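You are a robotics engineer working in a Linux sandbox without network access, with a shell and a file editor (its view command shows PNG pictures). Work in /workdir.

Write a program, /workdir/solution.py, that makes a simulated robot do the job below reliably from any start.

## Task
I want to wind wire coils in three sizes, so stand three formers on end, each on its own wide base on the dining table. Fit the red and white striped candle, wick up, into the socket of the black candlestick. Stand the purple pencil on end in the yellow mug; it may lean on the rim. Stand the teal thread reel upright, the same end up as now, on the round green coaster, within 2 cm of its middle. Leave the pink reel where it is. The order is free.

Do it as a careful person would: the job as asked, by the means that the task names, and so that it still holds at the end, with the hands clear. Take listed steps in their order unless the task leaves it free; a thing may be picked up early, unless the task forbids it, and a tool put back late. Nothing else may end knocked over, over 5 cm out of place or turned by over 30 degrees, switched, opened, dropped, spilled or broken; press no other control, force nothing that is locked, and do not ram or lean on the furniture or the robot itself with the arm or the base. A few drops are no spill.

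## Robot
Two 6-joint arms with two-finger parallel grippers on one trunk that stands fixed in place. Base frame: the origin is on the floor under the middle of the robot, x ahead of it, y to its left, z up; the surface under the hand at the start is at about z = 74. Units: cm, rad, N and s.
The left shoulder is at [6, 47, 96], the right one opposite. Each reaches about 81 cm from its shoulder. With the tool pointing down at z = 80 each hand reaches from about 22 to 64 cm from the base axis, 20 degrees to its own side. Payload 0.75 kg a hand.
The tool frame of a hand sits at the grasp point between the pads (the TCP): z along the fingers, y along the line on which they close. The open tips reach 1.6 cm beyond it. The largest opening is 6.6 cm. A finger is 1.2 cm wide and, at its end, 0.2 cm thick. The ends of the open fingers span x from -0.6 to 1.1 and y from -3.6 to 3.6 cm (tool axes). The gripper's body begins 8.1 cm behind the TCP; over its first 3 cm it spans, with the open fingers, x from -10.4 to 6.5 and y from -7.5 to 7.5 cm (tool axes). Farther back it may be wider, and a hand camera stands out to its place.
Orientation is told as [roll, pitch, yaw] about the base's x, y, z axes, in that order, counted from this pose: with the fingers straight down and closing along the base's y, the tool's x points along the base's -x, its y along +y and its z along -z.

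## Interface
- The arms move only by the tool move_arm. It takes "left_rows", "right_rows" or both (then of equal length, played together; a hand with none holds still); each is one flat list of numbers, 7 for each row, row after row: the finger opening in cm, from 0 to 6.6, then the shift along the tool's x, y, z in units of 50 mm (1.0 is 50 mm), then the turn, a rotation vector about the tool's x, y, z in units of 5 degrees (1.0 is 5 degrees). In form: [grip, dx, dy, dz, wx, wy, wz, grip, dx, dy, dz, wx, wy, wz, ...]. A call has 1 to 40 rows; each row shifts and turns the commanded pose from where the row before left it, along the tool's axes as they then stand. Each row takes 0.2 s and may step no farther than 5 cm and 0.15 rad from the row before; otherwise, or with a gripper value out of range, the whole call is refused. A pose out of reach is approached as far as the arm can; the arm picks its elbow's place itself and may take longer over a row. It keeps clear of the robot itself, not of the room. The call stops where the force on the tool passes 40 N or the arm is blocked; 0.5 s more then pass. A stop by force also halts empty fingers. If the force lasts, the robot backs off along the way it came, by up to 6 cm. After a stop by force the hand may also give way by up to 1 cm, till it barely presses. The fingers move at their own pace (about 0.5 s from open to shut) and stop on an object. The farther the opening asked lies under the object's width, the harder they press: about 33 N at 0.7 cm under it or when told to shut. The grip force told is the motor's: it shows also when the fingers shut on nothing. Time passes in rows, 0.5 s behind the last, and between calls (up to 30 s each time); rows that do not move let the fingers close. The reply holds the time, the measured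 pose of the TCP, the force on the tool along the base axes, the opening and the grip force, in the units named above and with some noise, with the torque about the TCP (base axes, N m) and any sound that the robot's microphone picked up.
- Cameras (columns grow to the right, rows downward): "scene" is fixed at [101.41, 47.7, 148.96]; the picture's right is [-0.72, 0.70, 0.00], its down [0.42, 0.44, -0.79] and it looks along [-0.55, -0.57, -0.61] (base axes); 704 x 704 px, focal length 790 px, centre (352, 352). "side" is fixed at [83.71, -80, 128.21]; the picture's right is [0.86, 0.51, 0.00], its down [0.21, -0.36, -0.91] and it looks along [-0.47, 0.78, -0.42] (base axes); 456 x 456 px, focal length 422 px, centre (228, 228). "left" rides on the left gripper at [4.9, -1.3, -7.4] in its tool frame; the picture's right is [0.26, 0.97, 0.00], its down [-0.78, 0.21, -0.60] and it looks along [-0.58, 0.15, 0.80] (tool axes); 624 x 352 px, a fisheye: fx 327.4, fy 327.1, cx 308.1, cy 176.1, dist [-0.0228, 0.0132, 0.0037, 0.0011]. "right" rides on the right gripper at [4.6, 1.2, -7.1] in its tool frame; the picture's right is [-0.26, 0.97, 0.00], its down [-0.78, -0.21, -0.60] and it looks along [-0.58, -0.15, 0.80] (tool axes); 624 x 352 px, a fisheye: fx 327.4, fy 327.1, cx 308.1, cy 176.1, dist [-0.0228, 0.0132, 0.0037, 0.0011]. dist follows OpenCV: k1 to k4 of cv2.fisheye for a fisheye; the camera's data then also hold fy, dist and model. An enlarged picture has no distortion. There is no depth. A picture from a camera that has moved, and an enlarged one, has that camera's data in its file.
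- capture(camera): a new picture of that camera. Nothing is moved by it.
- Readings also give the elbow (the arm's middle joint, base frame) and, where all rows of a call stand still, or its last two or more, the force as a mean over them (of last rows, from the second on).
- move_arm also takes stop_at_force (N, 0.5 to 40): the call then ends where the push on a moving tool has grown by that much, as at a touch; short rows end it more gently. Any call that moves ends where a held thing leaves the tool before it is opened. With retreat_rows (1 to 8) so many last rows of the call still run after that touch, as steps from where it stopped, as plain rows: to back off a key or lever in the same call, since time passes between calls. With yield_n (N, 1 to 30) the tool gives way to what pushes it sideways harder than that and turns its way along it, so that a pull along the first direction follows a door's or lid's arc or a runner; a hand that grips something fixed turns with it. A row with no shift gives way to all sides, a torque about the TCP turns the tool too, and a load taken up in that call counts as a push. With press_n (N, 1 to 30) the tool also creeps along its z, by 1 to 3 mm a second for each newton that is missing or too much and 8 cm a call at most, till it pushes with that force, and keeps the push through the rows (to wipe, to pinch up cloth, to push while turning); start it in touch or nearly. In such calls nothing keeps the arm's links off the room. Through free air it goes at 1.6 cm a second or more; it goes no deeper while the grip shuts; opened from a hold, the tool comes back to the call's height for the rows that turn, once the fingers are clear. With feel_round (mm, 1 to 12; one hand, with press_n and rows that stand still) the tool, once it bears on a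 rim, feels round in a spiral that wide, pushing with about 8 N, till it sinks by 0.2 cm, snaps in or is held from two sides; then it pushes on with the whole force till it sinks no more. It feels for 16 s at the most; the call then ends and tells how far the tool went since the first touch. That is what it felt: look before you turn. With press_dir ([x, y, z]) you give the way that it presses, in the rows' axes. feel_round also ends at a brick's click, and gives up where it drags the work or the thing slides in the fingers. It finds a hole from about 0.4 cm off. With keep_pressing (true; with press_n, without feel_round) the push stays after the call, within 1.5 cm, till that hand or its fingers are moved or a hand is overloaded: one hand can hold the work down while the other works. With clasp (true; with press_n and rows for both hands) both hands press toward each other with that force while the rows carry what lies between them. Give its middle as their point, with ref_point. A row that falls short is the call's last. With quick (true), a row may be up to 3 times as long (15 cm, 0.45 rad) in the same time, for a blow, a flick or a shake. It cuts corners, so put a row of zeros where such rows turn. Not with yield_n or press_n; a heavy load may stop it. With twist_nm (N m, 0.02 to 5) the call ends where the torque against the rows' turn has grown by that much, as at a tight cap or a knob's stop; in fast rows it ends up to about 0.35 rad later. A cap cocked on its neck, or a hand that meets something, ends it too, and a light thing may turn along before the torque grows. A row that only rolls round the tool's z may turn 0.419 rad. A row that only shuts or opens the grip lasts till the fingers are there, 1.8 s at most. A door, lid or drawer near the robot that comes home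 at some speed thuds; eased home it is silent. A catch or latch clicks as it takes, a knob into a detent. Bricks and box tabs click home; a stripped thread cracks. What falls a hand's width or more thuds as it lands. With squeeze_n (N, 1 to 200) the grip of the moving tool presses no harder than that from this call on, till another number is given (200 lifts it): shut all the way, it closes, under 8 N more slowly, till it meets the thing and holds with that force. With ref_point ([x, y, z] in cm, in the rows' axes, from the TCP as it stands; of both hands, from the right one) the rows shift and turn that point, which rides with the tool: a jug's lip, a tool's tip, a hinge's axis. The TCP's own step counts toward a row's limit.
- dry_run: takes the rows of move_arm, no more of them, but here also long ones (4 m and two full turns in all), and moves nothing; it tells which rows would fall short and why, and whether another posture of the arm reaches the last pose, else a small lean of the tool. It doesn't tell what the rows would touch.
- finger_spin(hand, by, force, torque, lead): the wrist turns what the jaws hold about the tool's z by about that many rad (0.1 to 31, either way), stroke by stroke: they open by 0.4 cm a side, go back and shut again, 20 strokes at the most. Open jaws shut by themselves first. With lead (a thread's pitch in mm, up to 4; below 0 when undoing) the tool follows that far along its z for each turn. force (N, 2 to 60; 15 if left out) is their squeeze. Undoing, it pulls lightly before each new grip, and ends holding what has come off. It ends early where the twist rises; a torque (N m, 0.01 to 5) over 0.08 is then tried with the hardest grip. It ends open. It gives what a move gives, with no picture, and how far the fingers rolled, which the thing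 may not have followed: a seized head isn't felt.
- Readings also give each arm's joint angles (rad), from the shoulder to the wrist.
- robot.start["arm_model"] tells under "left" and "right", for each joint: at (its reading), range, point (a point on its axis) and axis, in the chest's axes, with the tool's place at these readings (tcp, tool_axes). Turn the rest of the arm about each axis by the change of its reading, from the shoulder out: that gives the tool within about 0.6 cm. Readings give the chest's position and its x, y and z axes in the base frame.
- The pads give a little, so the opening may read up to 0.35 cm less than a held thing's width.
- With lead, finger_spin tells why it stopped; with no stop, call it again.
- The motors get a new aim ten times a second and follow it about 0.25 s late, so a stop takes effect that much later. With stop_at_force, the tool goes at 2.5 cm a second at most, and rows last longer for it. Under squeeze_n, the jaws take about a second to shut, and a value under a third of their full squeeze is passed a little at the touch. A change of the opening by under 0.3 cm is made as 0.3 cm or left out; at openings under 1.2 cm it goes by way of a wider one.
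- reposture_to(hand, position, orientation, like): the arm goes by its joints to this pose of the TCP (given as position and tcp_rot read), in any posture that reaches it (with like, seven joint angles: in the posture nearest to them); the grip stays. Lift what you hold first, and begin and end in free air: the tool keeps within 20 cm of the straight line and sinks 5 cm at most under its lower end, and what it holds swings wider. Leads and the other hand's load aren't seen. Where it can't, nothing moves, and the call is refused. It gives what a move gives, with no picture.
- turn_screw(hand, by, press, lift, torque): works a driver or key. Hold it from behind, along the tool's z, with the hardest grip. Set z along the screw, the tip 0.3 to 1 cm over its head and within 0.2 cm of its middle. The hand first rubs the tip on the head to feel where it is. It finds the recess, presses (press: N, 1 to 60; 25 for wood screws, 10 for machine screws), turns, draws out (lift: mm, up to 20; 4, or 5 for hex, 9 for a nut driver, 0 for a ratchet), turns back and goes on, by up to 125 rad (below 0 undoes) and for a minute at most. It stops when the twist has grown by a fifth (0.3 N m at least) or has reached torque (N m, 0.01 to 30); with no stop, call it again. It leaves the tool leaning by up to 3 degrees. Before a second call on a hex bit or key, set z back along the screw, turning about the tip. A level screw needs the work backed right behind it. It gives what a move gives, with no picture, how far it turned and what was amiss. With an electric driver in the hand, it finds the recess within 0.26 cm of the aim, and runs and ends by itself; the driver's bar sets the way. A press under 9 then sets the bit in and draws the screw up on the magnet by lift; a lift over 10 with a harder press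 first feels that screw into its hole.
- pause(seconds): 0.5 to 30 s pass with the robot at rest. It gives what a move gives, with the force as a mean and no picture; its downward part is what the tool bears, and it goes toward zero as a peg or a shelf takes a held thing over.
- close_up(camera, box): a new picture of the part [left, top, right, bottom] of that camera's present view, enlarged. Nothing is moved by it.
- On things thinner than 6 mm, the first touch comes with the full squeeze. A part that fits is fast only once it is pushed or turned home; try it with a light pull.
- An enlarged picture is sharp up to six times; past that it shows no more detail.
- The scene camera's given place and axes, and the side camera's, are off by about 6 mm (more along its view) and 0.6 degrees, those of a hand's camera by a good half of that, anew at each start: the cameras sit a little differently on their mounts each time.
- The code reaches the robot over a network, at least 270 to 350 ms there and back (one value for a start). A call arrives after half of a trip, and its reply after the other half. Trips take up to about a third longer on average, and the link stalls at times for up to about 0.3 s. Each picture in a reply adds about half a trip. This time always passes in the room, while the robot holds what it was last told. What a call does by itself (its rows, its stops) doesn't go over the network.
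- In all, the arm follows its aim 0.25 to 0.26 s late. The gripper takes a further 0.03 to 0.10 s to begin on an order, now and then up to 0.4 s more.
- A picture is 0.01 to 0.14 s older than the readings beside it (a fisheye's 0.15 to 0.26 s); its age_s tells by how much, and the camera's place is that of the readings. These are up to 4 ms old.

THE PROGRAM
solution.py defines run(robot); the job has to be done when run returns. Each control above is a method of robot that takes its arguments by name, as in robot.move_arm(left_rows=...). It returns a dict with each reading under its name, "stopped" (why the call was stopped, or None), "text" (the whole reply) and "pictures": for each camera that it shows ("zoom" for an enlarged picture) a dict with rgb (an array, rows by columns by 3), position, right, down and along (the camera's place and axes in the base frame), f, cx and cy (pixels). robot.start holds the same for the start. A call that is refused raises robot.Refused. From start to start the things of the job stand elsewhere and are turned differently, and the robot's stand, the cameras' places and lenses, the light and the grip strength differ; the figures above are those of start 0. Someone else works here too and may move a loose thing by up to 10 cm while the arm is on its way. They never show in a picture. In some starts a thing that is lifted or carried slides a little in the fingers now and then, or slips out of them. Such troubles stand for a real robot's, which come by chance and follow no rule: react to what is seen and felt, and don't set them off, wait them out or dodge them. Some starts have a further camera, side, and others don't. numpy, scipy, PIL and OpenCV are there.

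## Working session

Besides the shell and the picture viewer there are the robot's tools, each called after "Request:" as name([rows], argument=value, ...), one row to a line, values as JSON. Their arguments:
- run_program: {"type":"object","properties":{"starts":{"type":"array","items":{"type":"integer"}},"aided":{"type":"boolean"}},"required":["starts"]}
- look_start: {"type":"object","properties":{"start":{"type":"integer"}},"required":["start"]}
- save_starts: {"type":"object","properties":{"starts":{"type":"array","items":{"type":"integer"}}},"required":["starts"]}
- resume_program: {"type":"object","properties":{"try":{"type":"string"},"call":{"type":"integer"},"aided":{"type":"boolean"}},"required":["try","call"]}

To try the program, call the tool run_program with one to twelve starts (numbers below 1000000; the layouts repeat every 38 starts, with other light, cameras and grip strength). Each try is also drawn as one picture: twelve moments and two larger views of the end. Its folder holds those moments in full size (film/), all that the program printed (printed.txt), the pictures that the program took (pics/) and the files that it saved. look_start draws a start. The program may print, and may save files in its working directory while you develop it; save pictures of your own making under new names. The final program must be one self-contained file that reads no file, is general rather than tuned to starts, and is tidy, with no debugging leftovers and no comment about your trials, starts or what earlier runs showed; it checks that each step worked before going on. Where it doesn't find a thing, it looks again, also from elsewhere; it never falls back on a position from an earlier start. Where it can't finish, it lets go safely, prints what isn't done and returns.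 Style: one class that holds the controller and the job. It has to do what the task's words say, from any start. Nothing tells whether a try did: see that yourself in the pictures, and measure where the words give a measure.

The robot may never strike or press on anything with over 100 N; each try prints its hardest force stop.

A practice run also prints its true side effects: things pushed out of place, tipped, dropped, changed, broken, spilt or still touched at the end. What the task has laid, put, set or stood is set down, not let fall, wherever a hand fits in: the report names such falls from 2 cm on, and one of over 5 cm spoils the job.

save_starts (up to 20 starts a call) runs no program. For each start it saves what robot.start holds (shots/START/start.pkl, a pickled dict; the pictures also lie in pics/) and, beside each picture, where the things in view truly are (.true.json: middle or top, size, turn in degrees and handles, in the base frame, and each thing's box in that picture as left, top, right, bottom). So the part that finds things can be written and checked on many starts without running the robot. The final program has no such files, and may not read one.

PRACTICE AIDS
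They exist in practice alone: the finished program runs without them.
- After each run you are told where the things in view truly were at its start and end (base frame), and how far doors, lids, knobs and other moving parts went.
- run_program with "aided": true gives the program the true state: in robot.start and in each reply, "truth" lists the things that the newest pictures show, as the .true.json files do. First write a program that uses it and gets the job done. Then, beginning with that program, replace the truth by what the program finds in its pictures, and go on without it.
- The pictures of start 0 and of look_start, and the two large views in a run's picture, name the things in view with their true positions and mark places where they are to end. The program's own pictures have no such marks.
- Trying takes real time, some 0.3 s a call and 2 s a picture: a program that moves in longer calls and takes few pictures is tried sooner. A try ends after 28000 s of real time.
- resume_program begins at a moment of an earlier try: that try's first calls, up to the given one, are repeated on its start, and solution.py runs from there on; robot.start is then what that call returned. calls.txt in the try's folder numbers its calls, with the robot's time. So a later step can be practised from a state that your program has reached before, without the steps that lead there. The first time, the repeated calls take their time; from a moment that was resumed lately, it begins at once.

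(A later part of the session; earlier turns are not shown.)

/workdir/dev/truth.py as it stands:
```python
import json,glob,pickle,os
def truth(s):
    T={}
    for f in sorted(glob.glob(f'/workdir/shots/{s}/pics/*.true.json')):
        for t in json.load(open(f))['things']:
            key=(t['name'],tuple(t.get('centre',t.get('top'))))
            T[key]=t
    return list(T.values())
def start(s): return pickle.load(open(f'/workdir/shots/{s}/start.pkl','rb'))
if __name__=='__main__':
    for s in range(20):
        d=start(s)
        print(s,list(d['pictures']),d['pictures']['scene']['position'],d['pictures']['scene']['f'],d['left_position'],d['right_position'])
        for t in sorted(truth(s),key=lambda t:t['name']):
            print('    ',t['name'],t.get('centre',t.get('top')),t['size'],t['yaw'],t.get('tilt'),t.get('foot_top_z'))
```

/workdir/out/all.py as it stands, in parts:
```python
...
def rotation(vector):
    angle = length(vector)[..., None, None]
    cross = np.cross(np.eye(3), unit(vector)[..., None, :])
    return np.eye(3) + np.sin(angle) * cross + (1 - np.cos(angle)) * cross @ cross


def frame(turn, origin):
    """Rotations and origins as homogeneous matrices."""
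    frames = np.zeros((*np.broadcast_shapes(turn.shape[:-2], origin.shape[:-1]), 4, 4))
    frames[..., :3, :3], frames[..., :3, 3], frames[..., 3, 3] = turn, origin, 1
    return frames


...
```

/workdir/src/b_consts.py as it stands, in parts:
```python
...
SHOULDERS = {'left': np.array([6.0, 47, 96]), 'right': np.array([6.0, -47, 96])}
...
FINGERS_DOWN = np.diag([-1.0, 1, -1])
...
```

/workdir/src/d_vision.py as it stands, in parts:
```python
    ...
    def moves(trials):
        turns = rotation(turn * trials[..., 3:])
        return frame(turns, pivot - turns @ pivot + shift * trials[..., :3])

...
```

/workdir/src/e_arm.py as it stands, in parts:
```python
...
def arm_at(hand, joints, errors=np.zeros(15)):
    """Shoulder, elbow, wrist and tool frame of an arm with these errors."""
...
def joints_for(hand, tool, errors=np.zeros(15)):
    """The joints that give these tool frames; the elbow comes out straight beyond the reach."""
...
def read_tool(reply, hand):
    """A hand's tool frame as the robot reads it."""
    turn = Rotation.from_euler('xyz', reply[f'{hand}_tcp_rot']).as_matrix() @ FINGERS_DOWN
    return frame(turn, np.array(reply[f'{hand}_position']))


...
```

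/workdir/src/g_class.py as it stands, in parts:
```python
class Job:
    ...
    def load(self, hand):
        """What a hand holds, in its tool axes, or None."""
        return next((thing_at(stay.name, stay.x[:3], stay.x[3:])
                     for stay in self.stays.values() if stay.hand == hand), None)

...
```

```bash
cd /workdir; cat > dev/lg.sh <<'EOF'
#!/bin/bash
# lg.sh RUN FROM_PATTERN NLINES
f=/workdir/runs/$1/log.txt; [ -f $f ] || f=/workdir/runs/$1/printed.txt
grep -v -E " err (scene|side|left|right)| mid \[|level|mounts" $f | sed -E 's/np.float64\(//g; s/(\.[0-9]{3})[0-9]+\)?/\1/g; s/namespace//; s/  +/ /g' | awk -v p="$2" '$0~p{f=1} f' | head -${3:-60} | cut -c1-190
EOF
chmod +x dev/lg.sh; dev/lg.sh 007_start3 "PLACE candle" 52; echo; dev/lg.sh 007_start2 "PLACE candle" 36; grep Trouble runs/007_start[0-3]/printed.txt | cut -c1-100
```

```text
[112 240s] PLACE candle
[113 246s] travel left [-0.44 0.87 0.71 -1.85 1.14 1.66] err mrad [ 2. -5. 7. -4. -4. -0.] tcp [ 54.07 4.4 119.14]
[116 246s] saw scene cae:0.81/1.0/m1.9 cak:0.92/1.0/m0.8
[116 246s] saw side cae:0.82/0.9/m1.8 cak:0.81/1.0/m0.5
[116 246s] saw left cae:0.71/0.7/m4.9
[116 246s] watched: end-floor [ 0.06 -0.19 8.31] axis [0.005, 0.009, 1.0] load [-1.111, -0.062, 1.108, -0.98, -0.001, 0.199]
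[117 250s] reach left [ 53.84 4.31 116.44] err [ 0.18 0.09 -0.2 ] deg [-0.11 0.06 0.24] F [5.1, -2.7, 3.1] w 1.98
 offset (aside=0.179, height=5.300, askew=0.002)
[118 252s] reach left [ 53.84 4.31 115.14] err [-0.03 0.06 0.27] deg [ 0. 0.02 -0.05] F [2.6, -0.4, 5.1] w 1.98
 offset (aside=0.066, height=4.469, askew=0.000)
[121 252s] saw scene cae:0.81/1.0/m1.7 cak:0.91/1.0/m0.3
[121 252s] saw side cae:0.83/1.0/m1.2 cak:0.81/1.0/m0.6
[121 252s] saw left cae:0.71/0.7/m2.1
[121 252s] watched: end-floor [-0.02 0.05 4.51] axis [0.002, -0.0, 1.0] load [-1.12, 0.013, 1.067, -0.98, 0.0, 0.2]
[122 255s] reach left [ 53.74 4.25 114.43] err [-0.05 -0.04 0.04] deg [ 0. 0.1 -0.18] F [2.3, -1.5, 4.2] w 1.98
 offset (aside=0.087, height=3.542, askew=0.001)
[123 257s] reach left [ 53.74 4.25 114.03] err [-0.07 -0.03 -0.06] deg [ 0.12 -0.24 0.09] F [2.4, -1.8, 3.8] w 1.98
 offset (aside=0.008, height=3.043, askew=0.004)
[124 259s] reach left [ 53.74 4.25 112.73] err [0.02 0.15 0.62] deg [-0.61 -0.02 0.14] F [2.0, -1.9, 6.5] w 1.98
 offset (aside=0.041, height=2.429, askew=0.010)
[127 259s] saw scene cae:0.80/1.0/m1.5 cak:0.91/1.0/m0.5
[127 259s] saw side cae:0.86/1.0/m1.2 cak:0.84/1.0/m0.6
[127 259s] saw left cae:0.71/0.7/m1.5
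[127 259s] watched: end-floor [0.02 0.02 2.41] axis [0.0, 0.011, 1.0] load [-1.122, 0.035, 0.991, -0.98, 0.0, 0.199]
[128 263s] reach left [ 53.74 4.38 117.44] err [ 0.17 0.05 -0.46] deg [0.19 1. 0.21] F [1.8, -1.4, -9.1] w 1.98
[129 265s] reach left [ 53.72 4.17 116.45] err [0.05 0.08 0.11] deg [-0.09 0.42 0.01] F [1.4, -1.0, 4.7] w 1.98
 offset (aside=0.094, height=5.615, askew=0.007)
[130 267s] reach left [ 53.72 4.17 115.15] err [-0.01 -0.1 -0.12] deg [ 0.22 -0.22 -0.09] F [0.3, -1.0, 4.8] w 1.98
 offset (aside=0.063, height=4.072, askew=0.005)
[133 267s] saw scene cae:0.81/1.0/m1.7 cak:0.90/1.0/m4.2
[133 267s] saw side cae:0.87/1.0/m1.1 cak:0.84/1.0/m2.1
[133 267s] saw left cae:0.71/0.7/m1.1
[133 267s] watched: end-floor [ 0.05 -0.11 4.04] axis [-0.004, -0.002, 1.0] load [-1.084, 0.021, 1.008, -0.98, -0.0, 0.197]
[134 271s] reach left [ 53.72 4.19 114.49] err [ 0.11 0.14 -0.31] deg [0.12 0.07 0.27] F [3.4, -2.9, 4.8] w 1.98
 offset (aside=0.198, height=3.192, askew=0.002)
[135 273s] reach left [ 53.72 4.19 114.09] err [-0.08 -0.01 0.31] deg [-0.2 -0.22 -0.04] F [-19.6, 8.7, -2.5] w 1.98
 offset (aside=0.068, height=3.417, askew=0.005)
[136 275s] reach left [ 53.72 4.19 113.89] err [ 0.06 -0.07 -0.15] deg [-0.06 -0.02 -0.03] F [-6.1, 1.9, 2.1] w 1.98
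 offset (aside=0.113, height=2.745, askew=0.001)
[137 276s] reach left [ 53.72 4.19 113.74] err [0.01 0.09 0.19] deg [-0.03 -0.23 0.04] F [14.8, -8.5, -5.4] w 1.98
 offset (aside=0.113, height=2.945, askew=0.004)
[138 278s] reach left [ 53.72 4.19 112.79] err [-0.03 0.15 0.57] deg [-0.5 -0.17 0.33] F [0.8, 0.7, 5.9] w 1.98
 offset (aside=0.027, height=2.378, askew=0.009)
[141 278s] saw scene cae:0.80/1.0/m1.7 cak:0.90/1.0/m0.4
[141 278s] saw side cae:0.86/1.0/m0.6 cak:0.83/1.0/m0.3
[141 278s] saw left cae:0.71/0.7/m0.6
[141 278s] watched: end-floor [0.01 0.01 2.39] axis [-0.003, 0.008, 1.0] load [-1.097, 0.004, 1.019, -0.98, -0.0, 0.198]
[142 283s] reach left [ 53.69 4.34 117.46] err [-0.12 -0.05 0.03] deg [ 0.19 0.33 -0.27] F [2.9, -0.5, -8.9] w 1.98
[143 285s] reach left [ 53.74 4.2 116.47] err [-0.08 0.06 0.33] deg [-0.47 0.25 0.28] F [1.1, -0.6, 5.0] w 1.98
 offset (aside=0.170, height=5.834, askew=0.009)
[144 287s] reach left [ 53.74 4.2 115.17] err [ 0.06 0. -0.04] deg [ 0.03 0.13 -0.19] F [-8.4, 2.4, 1.7] w 1.98
 offset (aside=0.026, height=4.163, askew=0.002)

[127 289s] PLACE candle
[128 295s] travel left [-0.2 0.95 0.6 -1.71 1.42 1.63] err mrad [ 1. 16. -4. 12. -7. -21.] tcp [ 59.49 17.31 117.3 ]
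[131 295s] saw scene cae:0.59/1.0/m0.9 cak:0.78/0.9/m0.4
[131 295s] saw side cae:0.60/1.0/m1.2 cak:1.00/1.0/m0.6
[131 295s] saw left cae:0.75/0.7/m0.9
[131 295s] watched: end-floor [-0.06 0.15 6.93] axis [0.033, -0.006, 0.999] load [-1.198, 0.08, 0.97, -0.982, -0.0, 0.19]
[132 299s] reach left [ 59.02 17.28 115.85] err [ 0.3 0.12 -0.25] deg [0.36 0.72 0.09] F [29.5, -6.5, 0.6] w 2.0
 offset (aside=0.245, height=5.242, askew=0.014)
[133 301s] reach left [ 59.02 17.28 114.55] err [ 0.07 0.06 -0.15] deg [0.3 0.41 0.16] F [28.4, -6.4, -2.3] w 2.0
 offset (aside=0.161, height=4.044, askew=0.008)
[136 301s] saw scene cae:0.61/1.0/m0.6 cak:0.73/0.9/m0.2
[136 301s] saw side cae:0.51/1.0/m0.9 cak:1.00/1.0/m0.6
[136 301s] saw left cae:0.74/0.7/m0.9
[136 301s] watched: end-floor [-0.03 0.12 4.05] axis [0.004, -0.002, 1.0] load [-1.208, 0.037, 0.949, -0.982, -0.003, 0.188]
[137 305s] reach left [ 59.06 17.26 113.85] err [ 0.18 -0.09 -0.6 ] deg [0.06 0.5 0.03] F [3.2, -0.9, 3.9] w 2.0
 offset (aside=0.080, height=2.903, askew=0.008)
[138 306s] reach left [ 59.06 17.26 113.45] err [-0.03 0. -0.08] deg [-0.04 0.06 -0.08] F [29.4, -7.5, -1.5] w 2.0
 offset (aside=0.046, height=3.021, askew=0.001)
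[139 308s] reach left [ 59.06 17.26 112.15] err [-0.07 0.07 0.64] deg [-0.55 -0.29 0.2 ] F [3.2, -0.5, 7.5] w 2.0
 offset (aside=0.094, height=2.451, askew=0.010)
[142 308s] saw scene cae:0.61/1.0/m0.6 cak:0.72/0.9/m0.1
[142 308s] saw side cae:0.53/1.0/m0.6 cak:0.95/1.0/m0.4
[142 308s] saw left cae:0.73/0.7/m0.5
[142 308s] watched: end-floor [-0.01 0.01 2.41] axis [-0.002, 0.003, 1.0] load [-1.165, 0.063, 0.959, -0.981, -0.0, 0.194]
[143 313s] reach left [ 58.99 17.33 116.89] err [-0.08 -0.01 -0.24] deg [-0.08 0.27 -0.33] F [2.5, 0.0, -8.5] w 2.0
[144 315s] reach left [ 59.04 17.27 115.89] err [0.05 0.07 0.07] deg [ 0.02 -0.3 0.28] F [0.8, -1.0, 3.5] w 2.0
 offset (aside=0.159, height=5.569, askew=0.005)
[145 316s] reach left [ 59.04 17.27 114.59] err [ 0.07 0.05 -0.13] deg [-0.05 -0.01 0.14] F [-3.8, 0.6, 2.7] w 2.0
 offset (aside=0.080, height=4.075, askew=0.000)
[148 316s] saw scene cae:0.62/1.0/m0.5 cak:0.70/0.9/m3.7
[148 316s] saw side cae:0.53/1.0/m0.7 cak:0.99/1.0/m2.5
[148 316s] saw left cae:0.73/0.7/m0.5
[148 316s] watched: end-floor [0.07 0.02 4.08] axis [0.0, 0.001, 1.0] load [-1.166, 0.062, 0.975, -0.981, -0.0, 0.194]
[149 320s] reach left [ 59.04 17.29 113.88] err [ 0.02 -0.03 0.05] deg [ 0.12 -0.01 -0.03] F [-1.0, -0.4, 2.2] w 2.0
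 offset (aside=0.020, height=3.550, askew=0.002)
[150 322s] reach left [ 59.04 17.29 113.48] err [-0.07 0. 0.08] deg [ 0.01 0.03 -0.11] F [1.6, -0.9, 4.7] w 2.0
runs/007_start0/printed.txt:Trouble: the candle has slipped out of the fingers.
runs/007_start0/printed.txt:Trouble: the candle did not go into place.
runs/007_start2/printed.txt:Trouble: the candle did not go into place.
runs/007_start2/printed.txt:Trouble: the candle did not go into place.
runs/007_start2/printed.txt:Trouble: the candle did not go into place.
runs/007_start2/printed.txt:Trouble: the candle did not go into place.
runs/007_start2/printed.txt:Trouble: the candle did not go into place.
runs/007_start2/printed.txt:Trouble: the candle did not go into place.
runs/007_start3/printed.txt:Trouble: the candle did not go into place.
runs/007_start3/printed.txt:Trouble: the candle did not go into place.
runs/007_start3/printed.txt:Trouble: the candle did not go into place.
runs/007_start3/printed.txt:Trouble: the candle did not go into place.
runs/007_start3/printed.txt:Trouble: the candle did not go into place.
runs/007_start3/printed.txt:Trouble: the candle did not go into place.
runs/007_start3/printed.txt:Trouble: there is no room to put the candle down.
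```

```bash
cd /workdir; dev/lg.sh 007_start1 "PLACE candle" 200 | grep -E "reach|watched|RELEASE" | head -24; echo;  dev/lg.sh 007_start0 "PLACE candle" 400 | grep -E "reach|watched|RELEASE" | grep -B1 watched | grep -v -E "^--" | cut -c1-125 | tail -24; echo; for s in 2 3; do dev/lg.sh 007_start$s "PLACE candle" 4000 | grep -E "watched" | grep -o -E "end-floor \[[^]]* 2\.[0-9 ]*\]" | cut -c10- | tr '\n' ' '; echo; done; python - <<'EOF'
import pickle,re
for s in range(4):
    L=pickle.load(open(f'/workdir/runs/007_start{s}/log.pkl','rb'))
    keys={}
    for i,(n,k,r) in enumerate(L):
        if n=='move_arm':
            for line in r['text'].split('\n'):
                key=line.split(':')[0]
                keys.setdefault(re.sub(r'[\d.]+','#',key)[:110],[]).append(i)
    print(s,{k:(len(v),v[:6]) for k,v in keys.items() if len(v)<60})
EOF
```

```text
[117 266s] watched: end-floor [0.32 0.34 7.59] axis [0.004, -0.009, 1.0] load [-0.799, 0.025, 1.084, -0.98, 0.006, 0.2]
[118 271s] reach left [ 54.14 4.83 117.29] err [ 0.14 0.27 -0.33] deg [ 0.26 0.12 -0.04] F [28.7, -14.9, 1.8] w 2.02
[119 272s] reach left [ 54.14 4.83 115.99] err [-0.13 -0.05 0.23] deg [ 0.07 -0.19 -0.2 ] F [3.9, -1.9, 5.8] w 2.02
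[122 272s] watched: end-floor [-0.09 -0.05 4.43] axis [-0.004, -0.001, 1.0] load [-0.808, 0.004, 1.11, -0.98, 0.005, 0.199]
[123 277s] reach left [ 54.17 4.86 115.28] err [ 0.01 -0.08 0.09] deg [-0.02 -0.27 -0.26] F [3.9, -4.4, 4.5] w 2.02
[124 278s] reach left [ 54.17 4.86 114.88] err [-0.06 0.02 -0.11] deg [-0.24 0.2 0.01] F [19.1, -10.8, -3.0] w 2.02
[125 280s] reach left [ 54.17 4.86 114.68] err [ 0. 0.01 -0. ] deg [-0.09 0.41 0.05] F [-19.8, 9.5, -2.6] w 2.02
[126 282s] reach left [ 54.17 4.86 114.53] err [ 0.03 -0.05 -0.04] deg [ 0.12 0.09 -0.2 ] F [-24.0, 11.0, -2.5] w 2.02
[127 284s] reach left [ 54.17 4.86 113.58] err [0.06 0.03 0.23] deg [-0.08 0.15 0.06] F [-1.2, 0.9, 4.2] w 2.02
[128 286s] reach left [ 54.17 4.86 111.78] err [-0.08 0.06 0.33] deg [-0.16 -0.18 0.35] F [-5.0, 1.4, 3.5] w 2.02
[131 286s] watched: end-floor [0.01 0.03 0.31] axis [-0.003, 0.001, 1.0] load [-0.783, 0.04, 1.12, -0.98, 0.006, 0.201]
[131 286s] RELEASE candle
[133 293s] reach left [ 54.06 10.78 111.74] err [-0.06 0.06 0.45] deg [-0.46 -0.34 0.29] F [21.2, -9.3, -3.2] w 5.61

[131 287s] watched: end-floor [0.34 0.01 7.77] axis [0.008, 0.002, 1.0] load [-1.128, 0.01, 0.71, -1.0, 0.003, -0.001]
[133 293s] reach left [ 56.67 6.97 114.8 ] err [-0. -0.1 -0.18] deg [ 0.24 -0.16 0.01] F [2.6, -1.0, 4.9] w 1.98
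[136 293s] watched: end-floor [ 0.02 -0.05 4. ] axis [-0.002, -0.004, 1.0] load [-1.096, -0.009, 0.728, -1.0, 0.003, -0.0]
[141 304s] reach left [ 56.69 6.99 112.44] err [0.06 0.06 0.63] deg [-0.32 -0.01 0.21] F [15.0, -6.6, -1.6] w 1.98
[144 304s] watched: end-floor [ 0.06 -0.03 2.44] axis [-0.0, 0.005, 1.0] load [-1.089, -0.017, 0.74, -1.0, 0.003, 0.0]
[147 313s] reach left [ 56.69 7. 114.84] err [-0.06 0.04 0.02] deg [ 0.12 0.06 -0.05] F [3.5, -0.8, 4.6] w 1.98
[150 313s] watched: end-floor [-0.04 0.08 4.24] axis [0.001, -0.002, 1.0] load [-1.109, 0.022, 0.727, -1.0, 0.002, -0.0]
[153 321s] reach left [ 56.66 6.98 112.42] err [-0. 0.05 0.46] deg [-0.17 -0.08 -0.08] F [2.3, -1.1, 6.5] w 1.98
[156 321s] watched: end-floor [ 0.01 -0.01 2.23] axis [-0.001, 0.002, 1.0] load [-1.077, 0.006, 0.75, -1.0, 0.002, 0.001]
[159 330s] reach left [ 56.67 7. 114.86] err [ 0.18 -0.07 -0.12] deg [-0.02 -0.02 0.06] F [2.4, -1.7, 5.0] w 1.98
[162 330s] watched: end-floor [ 0.19 -0.06 4.11] axis [0.001, 0.001, 1.0] load [-1.102, 0.03, 0.727, -1.0, 0.003, 0.0]
[167 341s] reach left [ 56.65 6.98 112.43] err [-0.05 0.07 0.39] deg [-0.19 -0.26 -0.3 ] F [2.3, -1.4, 7.1] w 1.98
[170 341s] watched: end-floor [0.01 0.01 2.17] axis [-0.004, 0.003, 1.0] load [-1.075, 0.022, 0.732, -1.0, 0.003, 0.0]
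[173 349s] reach left [ 56.66 6.98 114.86] err [0.18 0.13 0. ] deg [-0.16 -0.17 0.37] F [-6.2, -0.1, 2.1] w 1.98
[176 349s] watched: end-floor [0.25 0.07 4.22] axis [-0.004, 0.003, 1.0] load [-1.088, 0.023, 0.733, -1.0, 0.002, -0.0]
[181 360s] reach left [ 56.65 6.99 112.45] err [0.06 0.1 0.62] deg [-0.71 0.1 0.1 ] F [8.9, -3.0, 7.8] w 1.98
[184 360s] watched: end-floor [ 0.02 -0.07 2.43] axis [0.002, 0.009, 1.0] load [-1.076, 0.008, 0.748, -1.0, 0.002, 0.003]
[188 371s] reach left [ 57.19 7.01 118.34] err [-0.15 0.08 -0.38] deg [ 0.46 -0.14 0.02] F [-23.8, 10.2, -7.5] w 1.98
[193 371s] watched: end-floor [0.29 0.3 7.28] axis [0.005, -0.01, 1.0] load [-1.06, 0.013, 0.731, -1.0, 0.001, 0.003]
[195 379s] reach left [ 56.67 6.98 114.87] err [-0.07 -0.13 -0. ] deg [ 0.08 -0.02 -0.17] F [26.8, -12.6, 1.2] w 1.98
[198 379s] watched: end-floor [-0.04 -0.12 4.21] axis [-0.001, -0.001, 1.0] load [-1.07, 0.02, 0.735, -1.0, 0.001, 0.002]
[204 392s] reach left [ 56.66 6.98 110.66] err [ 0.03 -0. 0.1 ] deg [ 0.04 -0.04 0.2 ] F [2.8, -2.2, 5.2] w 1.98
[207 392s] watched: end-floor [-0. -0. 0.08] axis [0.001, -0.001, 1.0] load [-1.051, -0.001, 0.743, -1.0, 0.002, 0.002]

 [-0.01 0.01 2.41]  [-0.01 0. 2.4 ]  [-0. -0.01 2.39]  [-0.02 -0.02 2.36]  [-0.01 -0. 2.36]  [-0. -0.01 2.44]  [-0.01 -0.01 2.38]  [ 0.01 -0.02 2.51]  [ 0.03 -0.02 2.52]  [ 0. -0.01 2.48]  [ 0. -0.01 2.28]  [ 0.01 -0.01 2.53]  [-0.01 -0. 2.4 ]  [ 0. -0.01 2.39]  [ 0. -0.02 2.16]  [ 0. -0.01 2.22]  [ 0.01 -0.02 2.56]  [ 0.01 -0.01 2.43]  [ 0.03 -0.01 2.42]  [ 0.01 -0.01 2.43]  [ 0. -0.02 2.32]  [ 0.02 -0.01 2.52]  [ 0.01 -0.01 2.57] 
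 [0.02 0.02 2.41]  [0.01 0.01 2.39]  [ 0.03 -0.01 2.51]  [0. 0. 2.28]  [ 0.02 -0.04 2.39]  [ 0.02 -0. 2.39]  [-0. -0.01 2.25]  [ 0.02 -0.02 2.42]  [ 0.02 -0.01 2.44]  [ 0. -0.01 2.52]  [ 0.01 -0.03 2.51]  [ 0. -0.02 2.14]  [ 0. -0.02 2.49]  [ 0.02 -0.02 2.31]  [ 0. -0.02 2.32]  [-0.01 -0.02 2.5 ]  [-0. -0.01 2.37]  [ 0.01 -0.02 2.52]  [ 0. -0.03 2.47]  [-0.01 -0. 2.25]  [ 0.01 -0.03 2.46]  [-0. -0.02 2.39] 
0 {"right joints allow a turn about the tool's z of": (42, [14, 16, 18, 19, 21, 23]), 'left_mean force': (7, [37, 55, 72, 91, 109, 125]), 'right_mean force': (7, [37, 55, 72, 91, 109, 125]), 'stopped in row # (left hand)': (1, [111])}
1 {"left joints allow a turn about the tool's z of": (29, [3, 5, 6, 8, 10, 11]), "right joints allow a turn about the tool's z of": (43, [15, 17, 19, 20, 22, 24]), 'left_mean force': (6, [39, 57, 74, 93, 111, 132]), 'right_mean force': (6, [39, 57, 74, 93, 111, 132])}
2 {"right joints allow a turn about the tool's z of": (36, [14, 16, 18, 19, 21, 22]), 'left_mean force': (6, [39, 57, 75, 107, 125, 496]), 'right_mean force': (6, [39, 57, 75, 107, 125, 496])}
3 {"right joints allow a turn about the tool's z of": (42, [14, 16, 18, 19, 21, 23]), 'left_mean force': (5, [37, 55, 73, 92, 110]), 'right_mean force': (5, [37, 55, 73, 92, 110])}
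```

```bash
cd /workdir/dev; export OMP_NUM_THREADS=1; cat > m1.py <<'EOF'
from vis import *
from scipy.optimize import least_squares
np.set_printoptions(precision=1,suppress=True,linewidth=200)
for run in sys.argv[1:]:
  M=pickle.load(open(f'/workdir/runs/{run}/moves.pkl','rb')); L=pickle.load(open(f'/workdir/runs/{run}/log.pkl','rb'))
  for h in SHOULDERS:
    stop=min([i for i,l in enumerate(L) if l[2].get('stopped')]+[999])
    m=[x for x in M if x['hand']==h and 'q' in x and x['n']<stop and x['k'].get('free',True)][:45]
    aim=np.array([x['aim'] for x in m]); q=np.array([x['q'] for x in m])
    d=np.array([x['path'][-1]-x['path'][-2 if x['k'].get('slow') else -8] for x in m]); tot=q-np.array([x['path'][0] for x in m])
    sense=np.sign(d); ok=(np.abs(tot)>.004)&(np.abs(d)>.0003)
    T0=read_tool(L[0][2],h)
    def lead(x): return joints_for(h,T0@frame(rotation(x[3:6]),x[:3])@np.linalg.inv(T0)@arm_at(h,aim).tool)-q
    def res(x): return np.r_[((lead(x)-x[6:12]-sense*x[12:18])*1000)[ok],x[6:12]*200]
    r=least_squares(res,np.zeros(18),loss='soft_l1',x_scale='jac'); x=r.x
    e=(lead(x)-x[6:12]-sense*x[12:18])*1000
    T=T0@frame(rotation(x[3:6]),x[:3])
    print(run,h,'read rot',L[0][2][h+'_tcp_rot'],'cmd0 dpos mm',10*(T-T0)[:3,3],'cmd0 rot mrad',1000*Rotation.from_matrix(T[:3,:3]@FINGERS_DOWN).as_rotvec(),'\n    sag',x[6:12]*1000,'slack',x[12:]*1000,'rms',np.sqrt((e**2*ok).sum(0)/ok.sum(0)))
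    if run==sys.argv[-1] and h=='left':
        for a,l,t in zip(m,lead(x),tot): print(a['n'],a['k'].get('slow'),a['load'],'moved',(t*1000).round(),'lead',l*1000,'slack',a['slack']*1000)
EOF
python m1.py 007_start0 007_start1 007_start2 007_start3
```

```text
007_start0 left read rot [0.012, 0.005, 0.0] cmd0 dpos mm [-1.1  2.   8.7] cmd0 rot mrad [ -6.3 -10.    0.8] 
    sag [ -0.  -21.3  -6.6   1.9   1.5  -2.8] slack [ 2.4 14.  10.4  1.8  1.5  4.1] rms [2.1 7.9 2.6 6.2 5.1 4.3]
007_start0 right read rot [-0.009, 0.005, 0.0] cmd0 dpos mm [-1.1 -1.3  6. ] cmd0 rot mrad [ 2.8 -3.4 -0.4] 
    sag [  0.  -22.   -6.1   1.   -0.6  -1.9] slack [ 2.3 21.4  6.3  4.9  2.2  1.9] rms [1.1 6.7 5.4 3.9 4.8 4.5]
007_start1 left read rot [0.012, 0.005, 0.0] cmd0 dpos mm [-0.7  2.2  7.7] cmd0 rot mrad [-5.7  0.8  1. ] 
    sag [  0.  -23.3  -2.2  -5.4  -0.5  -1.1] slack [ 2.9 20.7  6.4  6.3  4.6  3.7] rms [2.5 9.3 5.7 5.9 4.1 5.2]
007_start1 right read rot [-0.009, 0.005, -0.002] cmd0 dpos mm [-0.4  0.4  5.4] cmd0 rot mrad [ 2.5 -4.8 -2.5] 
    sag [ -0.  -21.9 -10.2   3.8   2.5   0.7] slack [ 2.5 17.8  5.7  3.6  4.1  3.4] rms [1.8 6.4 4.8 3.9 4.8 4. ]
007_start2 left read rot [0.009, 0.004, 0.0] cmd0 dpos mm [0.1 1.2 7.6] cmd0 rot mrad [-7.8 -4.6  1.6] 
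    sag [  0.  -29.2  -6.6  -4.    0.1  -0.1] slack [ 2.7 23.4  6.   5.3  4.2  3.1] rms [1.8 8.5 4.5 4.2 3.7 3.6]
007_start2 right read rot [-0.012, 0.007, 0.0] cmd0 dpos mm [-0.5 -1.4  6.8] cmd0 rot mrad [ 3.7 -0.3 -0. ] 
    sag [  0.  -13.7  -5.2   3.   -0.4   1.4] slack [ 2.8 12.2  7.1  4.2  4.4  4.3] rms [1.7 7.2 2.4 4.2 3.  4.3]
007_start3 left read rot [0.011, 0.006, 0.0] cmd0 dpos mm [-1.7  2.7  8.3] cmd0 rot mrad [-4.3 -0.8 -1.6] 
    sag [ -0.  -25.9  -7.   -6.9   0.5   0.2] slack [ 2.7 23.4  7.7  3.3  4.   3.4] rms [3.3 6.4 5.4 4.4 4.  4.7]
2 None None moved [  -75.  -654.  1590.    59. -1599.  -742.] lead [-5.3  2.3 -3.3 -3.7  1.9 -1.3] slack [ 3. 16.  5.  4.  5.  4.]
4 None None moved [  677.  -197.   385. -1415.   302.  1549.] lead [  7.2 -27.4   4.5  -5.4  10.5   4.3] slack [ 3. 16.  5.  4.  5.  4.]
6 None None moved [ -418.   685. -1328.  1552.   364.  2547.] lead [ -1.7   0.7 -15.3  -0.7   4.8  10.2] slack [ 3. 16.  5.  4.  5.  4.]
9 None None moved [-676. -236.  562.  907.   22. -462.] lead [ -1.1   0.5 -16.4   1.4   3.5  10. ] slack [ 3. 16.  5.  4.  5.  4.]
11 None None moved [  445.  -414.   755.   579.  -705. -1111.] lead [ -3.7 -28.8   5.2  -1.1   5.3  -4.2] slack [ 3. 16.  5.  4.  5.  4.]
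24 None None moved [ 1155.  -265.  -548. -1713.  1090.  -674.] lead [ -3.5   9.1 -17.3   3.9   6.8  -6.6] slack [ 3. 16.  5.  4.  5.  4.]
60 None None moved [ 2. -1. -8.  2.  8.  4.] lead [-12.7 -21.5 -10.5  11.8   0.1 -10.2] slack [ 3. 16.  5.  4.  5.  4.]
98 None None moved [-771. 1131. -509. -208. -546.  977.] lead [-5.1 -0.9 -9.8 -0.5 -4.6  1.1] slack [ 3. 16.  5.  4.  5.  4.]
102 True None moved [ -4.  41.   9.   3. -50.  12.] lead [-3.5  0.6 -0.2 -1.2 -3.5  0.5] slack [ 3.  16.   1.5  4.   5.   1.2]
103 True None moved [ -2.  41.   1. -12. -36.   0.] lead [-4.2 -3.  -6.1  0.7 -7.5 -2. ] slack [ 3.  16.   3.   1.2  5.   1.5]
105 True None moved [ -4.  17.   1.   8. -29.  -3.] lead [-2.  -0.8 -9.  -0.5 -6.1  7. ] slack [ 3.  16.   3.   1.2  5.   4.4]
106 True None moved [ -0.  29. -11.   0. -14.   9.] lead [  5.   -3.4  -2.3  -7.9 -12.9   8.3] slack [ 3.6 16.   3.   3.6  5.   4.4]
110 True candle moved [  1. -20.   8.  11.  35. -12.] lead [  2.9 -49.   -6.4  -4.6   6.4  -0.4] slack [ 3.6 22.8  3.   2.3  5.   4.4]
111 True candle moved [  12. -122.  -16.   -1.  148.  -15.] lead [  2.6 -52.9  -5.5  -3.6  -2.2  -0.9] slack [ 3.  22.8  3.   2.3  5.   4.4]
112 None candle moved [  294.   -23.  -375. -1612.    66.   651.] lead [  3.6   1.4 -13.9  -6.1   5.2   1.1] slack [ 3.  22.8  3.   2.3  5.   4.4]
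116 True candle moved [  3.   7.  83. -31.  24.  95.] lead [ 2.6 -7.5 -2.4 -5.1  2.3 -5.4] slack [ 2.6 22.8  2.1  1.2  5.   4.4]
117 True candle moved [-1.  0. 26. -8. 10. 27.] lead [-3.7 -4.4  1.  -8.9  2.7  2.3] slack [ 3.  22.8  2.1  1.8  5.   4.4]
121 True candle moved [ -2.   6.  21. -11.   7.  29.] lead [ -3.4  -5.2   3.9 -10.2   1.1   6.9] slack [ 3.  22.8  2.1  1.8  5.   4.4]
122 True candle moved [-1. -1. 16. -5.  0. 23.] lead [  3.8  -2.5  -1.4 -10.8   2.8   0.1] slack [ 3.6 22.8  2.1  1.8  5.   4.4]
127 True candle moved [   1.  -23.  -83.   45.  -37. -128.] lead [  2.  -49.9 -15.8  -5.2  -4.   -3.6] slack [ 3.6 23.8  7.1  1.8  3.3  1.9]
128 True candle moved [-3.  4.  3.  5.  5. 13.] lead [-4.3 -1.5 -0.4 -4.1  3.1  9.3] slack [ 4.  24.3  7.6  1.8  3.6  6.3]
129 True candle moved [ -3.  11.  28. -10.  11.  50.] lead [ -3.3  -4.8   3.7 -12.1   3.4   8.1] slack [ 4.  24.3  7.6  4.1  3.6  6.3]
133 True candle moved [  5.  -0.  28. -12.   5.  24.] lead [  2.   -4.3  -5.7 -10.1   3.7  -0.1] slack [ 2.7 24.3  7.6  4.1  3.6  6.3]
134 True candle moved [-3. -0. -3. -4.  4.  3.] lead [ -2.6  -1.4 -18.5  -8.9   3.5   0.7] slack [ 2.3 24.3  6.4  4.1  3.6  6.3]
135 True candle moved [-0. 10.  3. -3.  2.  9.] lead [ 2.6 -6.8 -1.8 -7.   2.9 -1.9] slack [ 2.7 24.3  8.3  4.1  3.6  6.3]
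136 True candle moved [ 2. -7.  5.  2.  1.  1.] lead [  1.7 -52.9  -0.2  -8.7   2.6  -1.4] slack [ 2.7 23.1  8.3  4.1  3.6  6.3]
141 True candle moved [  -1.  -27.  -94.   54.  -33. -134.] lead [ -1.9 -51.2 -16.8  -5.8  -6.1  -3.9] slack [ 2.7 22.2  8.3  4.1  4.2  2.2]
142 True candle moved [ -1.   4.  19. -15.   2.  25.] lead [ -1.8   2.3 -10.7  -2.9   6.7  -2. ] slack [ 2.7 26.8  2.9  1.2  6.4  1.2]
143 True candle moved [ 2. 21. 13. -2. 17. 31.] lead [ 1.3 -2.4 -2.9 -8.1  4.   5.1] slack [ 2.3 26.8  2.9  2.6  6.4  1.6]
147 True candle moved [-0. -4. 16. -9.  2. 26.] lead [ -3.9 -53.7   7.  -10.5   5.1   8.1] slack [ 2.9 25.6  2.9  2.6  6.4  1.6]
148 True candle moved [-1.  8. 25. -2.  4. 19.] lead [ -4.7  -5.1   0.9 -15.2   5.    3.7] slack [ 2.9 24.3  2.9  2.6  6.4  1.6]
149 True candle moved [ -1.  -5.  -1. -10.   3.   0.] lead [ -3.4 -49.4  -6.1 -12.7   3.6   4.6] slack [ 2.9 22.2  3.4  2.6  6.4  1.6]
150 True candle moved [ 1.  8.  0. -1.  3.  9.] lead [ 1.6 -7.2  2.6 -5.5  0.6  1.2] slack [ 2.8 21.1  4.3  3.6  6.4  1.6]
156 True candle moved [  -1.  -42. -109.   65.  -64. -165.] lead [ -2.1 -47.4 -17.5  -7.3   2.8  -2.1] slack [ 2.8 20.1  7.6  3.6  1.5  1.6]
157 True candle moved [-1.  4. -8.  4. 16. 11.] lead [ -2.4   2.6 -14.9  -8.7   8.7   0.1] slack [ 2.8 25.   7.6  3.6  1.7  1.2]
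158 True candle moved [ -0.  20.  35. -19.  19.  40.] lead [ -2.2  -0.8  -1.5 -13.7   5.8  -0.9] slack [ 2.8 25.   6.6  2.7  1.7  1.2]
162 True candle moved [ 1.  9.  3. -4.  4.  6.] lead [  2.   -9.1   8.2 -13.    3.4  10.8] slack [ 2.7 25.   6.6  2.7  1.7  1.3]
163 True candle moved [  0. -12.  19.  -4.  -0.  22.] lead [  2.  -52.7   7.4 -13.2   4.8  11.8] slack [ 2.7 21.8  6.6  2.7  1.7  1.3]
168 True candle moved [ -1. -32. -74.  40. -31. -99.] lead [ -1.2 -45.2 -23.2  -1.7  -1.2 -11. ] slack [ 2.7 18.1 10.7  2.7  2.9  1.3]
169 True candle moved [  2.  19. -28.   8.   5. -18.] lead [ 2.  -6.4 -6.2 -3.3  1.9 -4.6] slack [ 2.4 19.4 10.7  2.7  1.6  1.3]
170 True candle moved [ -1.   7.  58. -14.   4.  38.] lead [ -3.1  -3.8   3.6 -11.2   6.5   0.8] slack [ 2.3 19.4  4.8  4.2  1.6  2.8]
171 True candle moved [   5.    0. -127.   50.  -28. -135.] lead [ 3.2 -9.4 -5.2 -8.2  3.5  1.6] slack [ 2.7 19.4  4.3  1.9  1.5  1.2]
177 True candle moved [ -5.  -6.  97. -39.  21. 101.] lead [ -2.4 -46.4  -6.3 -11.9   8.3   2.4] slack [ 2.7 18.4  1.5  2.1  2.3  1.2]
178 True candle moved [ -2.   2.  17. -13.  10.  29.] lead [ -1.   -2.3   0.6 -14.2  10.6  13.4] slack [ 2.7 22.1  3.1  2.1  2.3  1.2]
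182 True candle moved [ 4. 16. 10. -6. 16. 30.] lead [  2.3  -6.1   7.6 -17.5   2.9  13.8] slack [ 1.8 22.1  3.1  2.1  2.3  1.2]
007_start3 right read rot [-0.011, 0.007, 0.002] cmd0 dpos mm [-0.4 -0.9  5.8] cmd0 rot mrad [ 2.4 -3.   1. ] 
    sag [ -0.  -20.9  -4.3  -2.7  -1.3   2. ] slack [ 2.5 18.7  6.5  3.1  3.9  4.5] rms [1.4 6.9 4.8 4.5 3.7 4.7]
```

```bash
cd /workdir/dev; export OMP_NUM_THREADS=1; cat > m2.py <<'EOF'
from vis import *
from scipy.optimize import least_squares
np.set_printoptions(precision=1,suppress=True,linewidth=200)
run='007_start3'
L=pickle.load(open(f'/workdir/runs/{run}/log.pkl','rb'))
print(L[117][2]['text'])
for h in SHOULDERS:
    m=[l for l in L if l[0]=='move_arm']
    q=np.array([joints_for(h,read_tool(l[2],h)) for l in m]); r=np.array([l[2][h+'_joint angles'] for l in m])[:,[0,1,3,4,5,6]]*([-1,1,1,-1,1,-1] if h=='left' else 1)
    print(h,'ik-reading',((q-r)*1000).mean(0),((q-r)*1000).std(0))
    idle=[i for i in range(1,len(m)) if h+'_rows' not in m[i][1] and h+'_rows' not in m[i-1][1]]
    print('  idle diff',(np.diff(q,axis=0)[np.array(idle)-1]*1000).std(0))
h='left'
for dec in (9,3,2):
    T=read_tool(L[0][2],h); A=[];Q=[];N=[]
    for i,(n,k,r) in enumerate(L):
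        if h+'_rows' in k:
            for row in np.reshape(k[h+'_rows'],(-1,7)).round(dec): T=T@frame(rotation(np.radians(5*row[4:])),5*row[1:4])
            A.append(joints_for(h,T)); Q.append(joints_for(h,read_tool(r,h))); N.append(i)
    A,Q,N=np.array(A),np.array(Q),np.array(N); d=np.diff(Q,axis=0,prepend=Q[:1]); lead=(A-Q)*1000
    print(dec,[round(float(np.median(np.abs(np.diff(lead[(d[:,j]*s>.004)&(N>116)&(N<480),j])))),1) for j in range(6) for s in (1,-1)])
EOF
python m2.py
```

```text
time: 249.7
left_position: [54.74, 5.32, 117.46]
left_tcp_rot: [-2.995, -1.328, 1.44]
left_ft_force: [5.1, -2.7, 3.1]
left_moment: [0.15, -0.03, -0.12]
left_width: 1.98
left_gripper_force: 29.1
left_joint angles: [0.433, 0.674, 0.0, 0.997, 1.88, 1.161, -1.756]
left_elbow: [27.21, 37.2, 115.69]
right_position: [31.45, -47.25, 112.55]
right_tcp_rot: [0.005, -0.191, -0.009]
right_ft_force: [-9.4, 0.1, -11.8]
right_moment: [0.05, -0.38, 0.05]
right_width: 6.59
right_gripper_force: 0.0
right_joint angles: [-0.014, -0.447, 0.0, 1.798, 0.007, 1.6, -0.007]
right_elbow: [-1.57, -46.89, 125.6]
left joints allow a turn about the tool's z of: [1.222, -4.712]
chest position: [0.0, 0.0, 96.0]
chest axes: [[1.0, 0.0, 0.0], [0.0, 1.0, 0.0], [0.0, 0.0, 1.0]]
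left ik-reading [  -0.   195.9 -195.3   -0.9   -0.1   -0.1] [0.7 1.  1.5 1.1 1.3 1.2]
  idle diff [0.3 0.2 0.2 0.4 0.3 0.3]
right ik-reading [  -0.5  195.5 -194.9    0.1   -1.2    1.6] [0.4 0.5 1.  1.2 0.9 0.8]
  idle diff [0.  0.1 0.1 0.  0.1 0. ]
9 [0.4, 3.2, 2.6, 3.5, 4.9, 7.1, 3.8, 3.9, 2.2, 2.3, 4.4, 5.1]
3 [0.5, 2.9, 2.7, 3.6, 5.0, 6.9, 3.9, 4.0, 2.2, 2.4, 4.4, 5.0]
2 [0.7, 4.0, 2.9, 4.1, 5.0, 10.3, 3.3, 3.6, 2.3, 2.2, 4.2, 5.5]
```

```bash
cd /workdir; dev/lg.sh 007_start2 "PLACE teal" 100 | grep -v -E "offset|reach" | head -70 | cut -c1-150; python - <<'EOF'
import cv2,glob,numpy as np,os
d='/workdir/runs/007_start2/pics/'
F=sorted(glob.glob(d+'*.png'),key=lambda f:int(os.path.basename(f).split('_')[0]))
cv2.imwrite('/workdir/out/a.png',np.hstack([cv2.resize(cv2.imread(f),(704,704)) for f in F[-2:]]))
EOF
```

```text
[ 41 129s] PLACE teal reel
[ 42 137s] travel left [-0.79 1.23 0.67 0.77 0.71 -0.98] err mrad [ 0. -5. 7. -15. -0. 16.] tcp [59.49 4.13 82.7 ]
[ 45 137s] saw scene cor:0.87/0.9/m0.5
[ 45 137s] saw side tel:0.34/1.0/m7.1 cor:0.97/1.0/m1.6
[ 45 137s] saw left tel:0.89/1.0/m1.0
[ 45 137s] watched: end-floor [-0.3 0.12 5.45] axis [-0.029, 0.002, 1.0] load [0.379, 0.088, 0.416, -0.69, -0.001, -0.723]
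[ 50 143s] saw scene cor:0.80/1.0/m0.5
[ 50 143s] saw side cor:0.91/0.9/m1.3
[ 50 143s] saw left tel:0.90/1.0/m0.3 cor:1.00/0.4/m2.0
[ 50 143s] watched: end-floor [0.11 0.07 1.85] axis [0.007, 0.001, 1.0] load [0.332, 0.074, 0.432, -0.696, -0.001, -0.718]
[ 56 150s] saw scene cor:0.79/1.0/m0.4
[ 56 150s] saw side cor:0.87/0.9/m1.4
[ 56 150s] saw left tel:0.79/1.0/m0.1 cor:0.98/0.5/m2.4
[ 56 150s] watched: end-floor [ 0.12 -0.08 0.23] axis [-0.006, 0.003, 1.0] load [0.329, 0.045, 0.446, -0.696, -0.001, -0.718]
[ 56 150s] RELEASE teal reel
[ 56 150s] stay teal reel [60.03 4.03 76.88] [-0.01 0. 1. ] 1 None
[ 57 154s] grip left 5.0 -> 5.04
[ 58 157s] STEP teal reel
[ 58 157s] SURVEY
[ 60 157s] saw scene cae:0.75/1.0/m0.3 cak:0.96/1.0/m0.5 cor:0.96/1.0/m0.4 mug:0.79/1.0/m0.6 pel:1.00/1.0/m0.7 pil:0.72/1.0/m0.5
[ 60 157s] saw side cae:0.72/1.0/m0.2 cak:1.00/1.0/m0.5 cor:0.94/0.9/m0.5 pel:0.46/1.0/m4.2 pil:0.76/1.0/m0.4 tel:0.59/0.7/m0.3
[ 60 157s] STEP pencil
[ 60 157s] SURVEY
[ 62 157s] saw scene cae:0.75/1.0/m0.4 cak:0.96/1.0/m0.4 cor:0.95/1.0/m0.5 mug:0.80/1.0/m0.6 pel:1.00/1.0/m0.6 pil:0.75/1.0/m0.5 tel:0.36/1.0/m63.4
[ 62 157s] saw side cae:0.72/1.0/m0.1 cak:1.00/1.0/m0.4 cor:0.93/0.9/m0.4 pel:0.46/1.0/m0.7 pil:0.78/1.0/m0.5 tel:0.68/1.0/m0.8
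[ 62 157s] PICK pencil
[ 63 168s] travel left [ 0. -0.25 1.6 0. 1.6 0. ] err mrad [ 25. -10. 14. -3. -4. 4.] tcp [ 30.84 46.68 112.67]
[ 64 173s] travel right [0.75 0.59 1.63 0. 0.94 0.36] err mrad [ 0. 4. 1. 7. 2. -3.] tcp [ 34.82 -19.67 83.17]
[ 67 173s] saw scene cak:0.96/1.0/m0.6 mug:0.88/1.0/m0.6 cor:0.96/1.0/m0.7 cae:0.93/1.0/m0.7 pel:1.00/1.0/m0.6 tel:0.39/1.0/m61.2 pil:0.72/1.0/m0.5
[ 67 173s] saw side cak:1.00/1.0/m0.3 mug:0.49/1.0/m1.3 cor:0.92/0.9/m0.4 cae:0.70/1.0/m0.2 tel:0.70/1.0/m1.0 pil:0.76/1.0/m0.4
[ 67 173s] saw right cor:0.52/0.9/m1.4 pel:0.99/1.0/m1.0 tel:0.57/1.0/m1.0
[ 70 181s] saw right cae:0.43/0.4/m1.6 pel:0.98/1.0/m1.3
[ 73 186s] saw right pel:0.99/1.0/m1.0
[ 75 190s] grip right 0 -> 0.6
[ 77 195s] PLACE pencil
[ 78 202s] travel right [0.16 0.8 1.18 1.48 1.19 1.22] err mrad [ 1. 8. 0. -1. 7. 3.] tcp [ 57.35 -20.26 100.57]
[ 81 202s] saw scene pel:0.73/1.0/m0.6 mug:0.82/1.0/m1.6
[ 81 202s] saw side pel:0.90/1.0/m0.5 mug:0.56/1.0/m1.0
[ 81 202s] saw right pel:0.49/1.0/m30.9 mug:0.34/0.6/m1.4
[ 81 202s] watched: end-floor [-0.35 -0.86 14.07] axis [0.051, 0.212, 0.976] load [-5.085, -0.148, 1.48, 1.0, 0.006, -0.008]
[ 86 208s] saw scene pel:0.79/1.0/m0.4 mug:0.80/1.0/m1.3
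[ 86 208s] saw side pel:0.89/1.0/m0.3 mug:0.54/1.0/m1.0
[ 86 208s] saw right mug:0.37/0.7/m1.5
[ 86 208s] watched: end-floor [-0.11 -1.03 10.49] axis [0.036, 0.215, 0.976] load [-5.154, -0.082, 1.403, 1.0, 0.005, -0.008]
[ 93 218s] saw scene pel:0.45/0.9/m2.3 mug:0.71/1.0/m1.4
[ 93 218s] saw side pel:0.74/0.5/m1.0 mug:0.51/1.0/m1.5
[ 93 218s] saw right pel:0.63/0.7/m18.5
[ 93 218s] watched: end-floor [ 0.16 -1.3 0.41] axis [0.013, 0.259, 0.966] load [-5.051, -0.032, 1.264, 0.998, -0.023, 0.032]
[ 99 229s] saw scene pel:0.82/1.0/m0.4 mug:0.79/1.0/m1.2
[ 99 229s] saw side pel:0.88/1.0/m0.2 mug:0.52/1.0/m1.0
[ 99 229s] saw right mug:0.37/0.7/m0.6
[ 99 229s] watched: end-floor [-0.48 -0.5 10.38] axis [0.063, 0.171, 0.983] load [-5.152, -0.134, 1.403, 0.999, 0.006, -0.008]
[106 240s] saw scene pel:0.42/1.0/m1.6 mug:0.70/1.0/m1.2
[106 240s] saw side pel:0.75/0.5/m0.3 mug:0.51/1.0/m1.3
[106 240s] saw right pel:0.50/1.0/m45.1
[106 240s] watched: end-floor [-0.37 -0.66 0.09] axis [0.059, 0.205, 0.977] load [-5.196, -0.189, 1.461, 1.0, 0.018, -0.014]
[106 240s] RELEASE pencil
```

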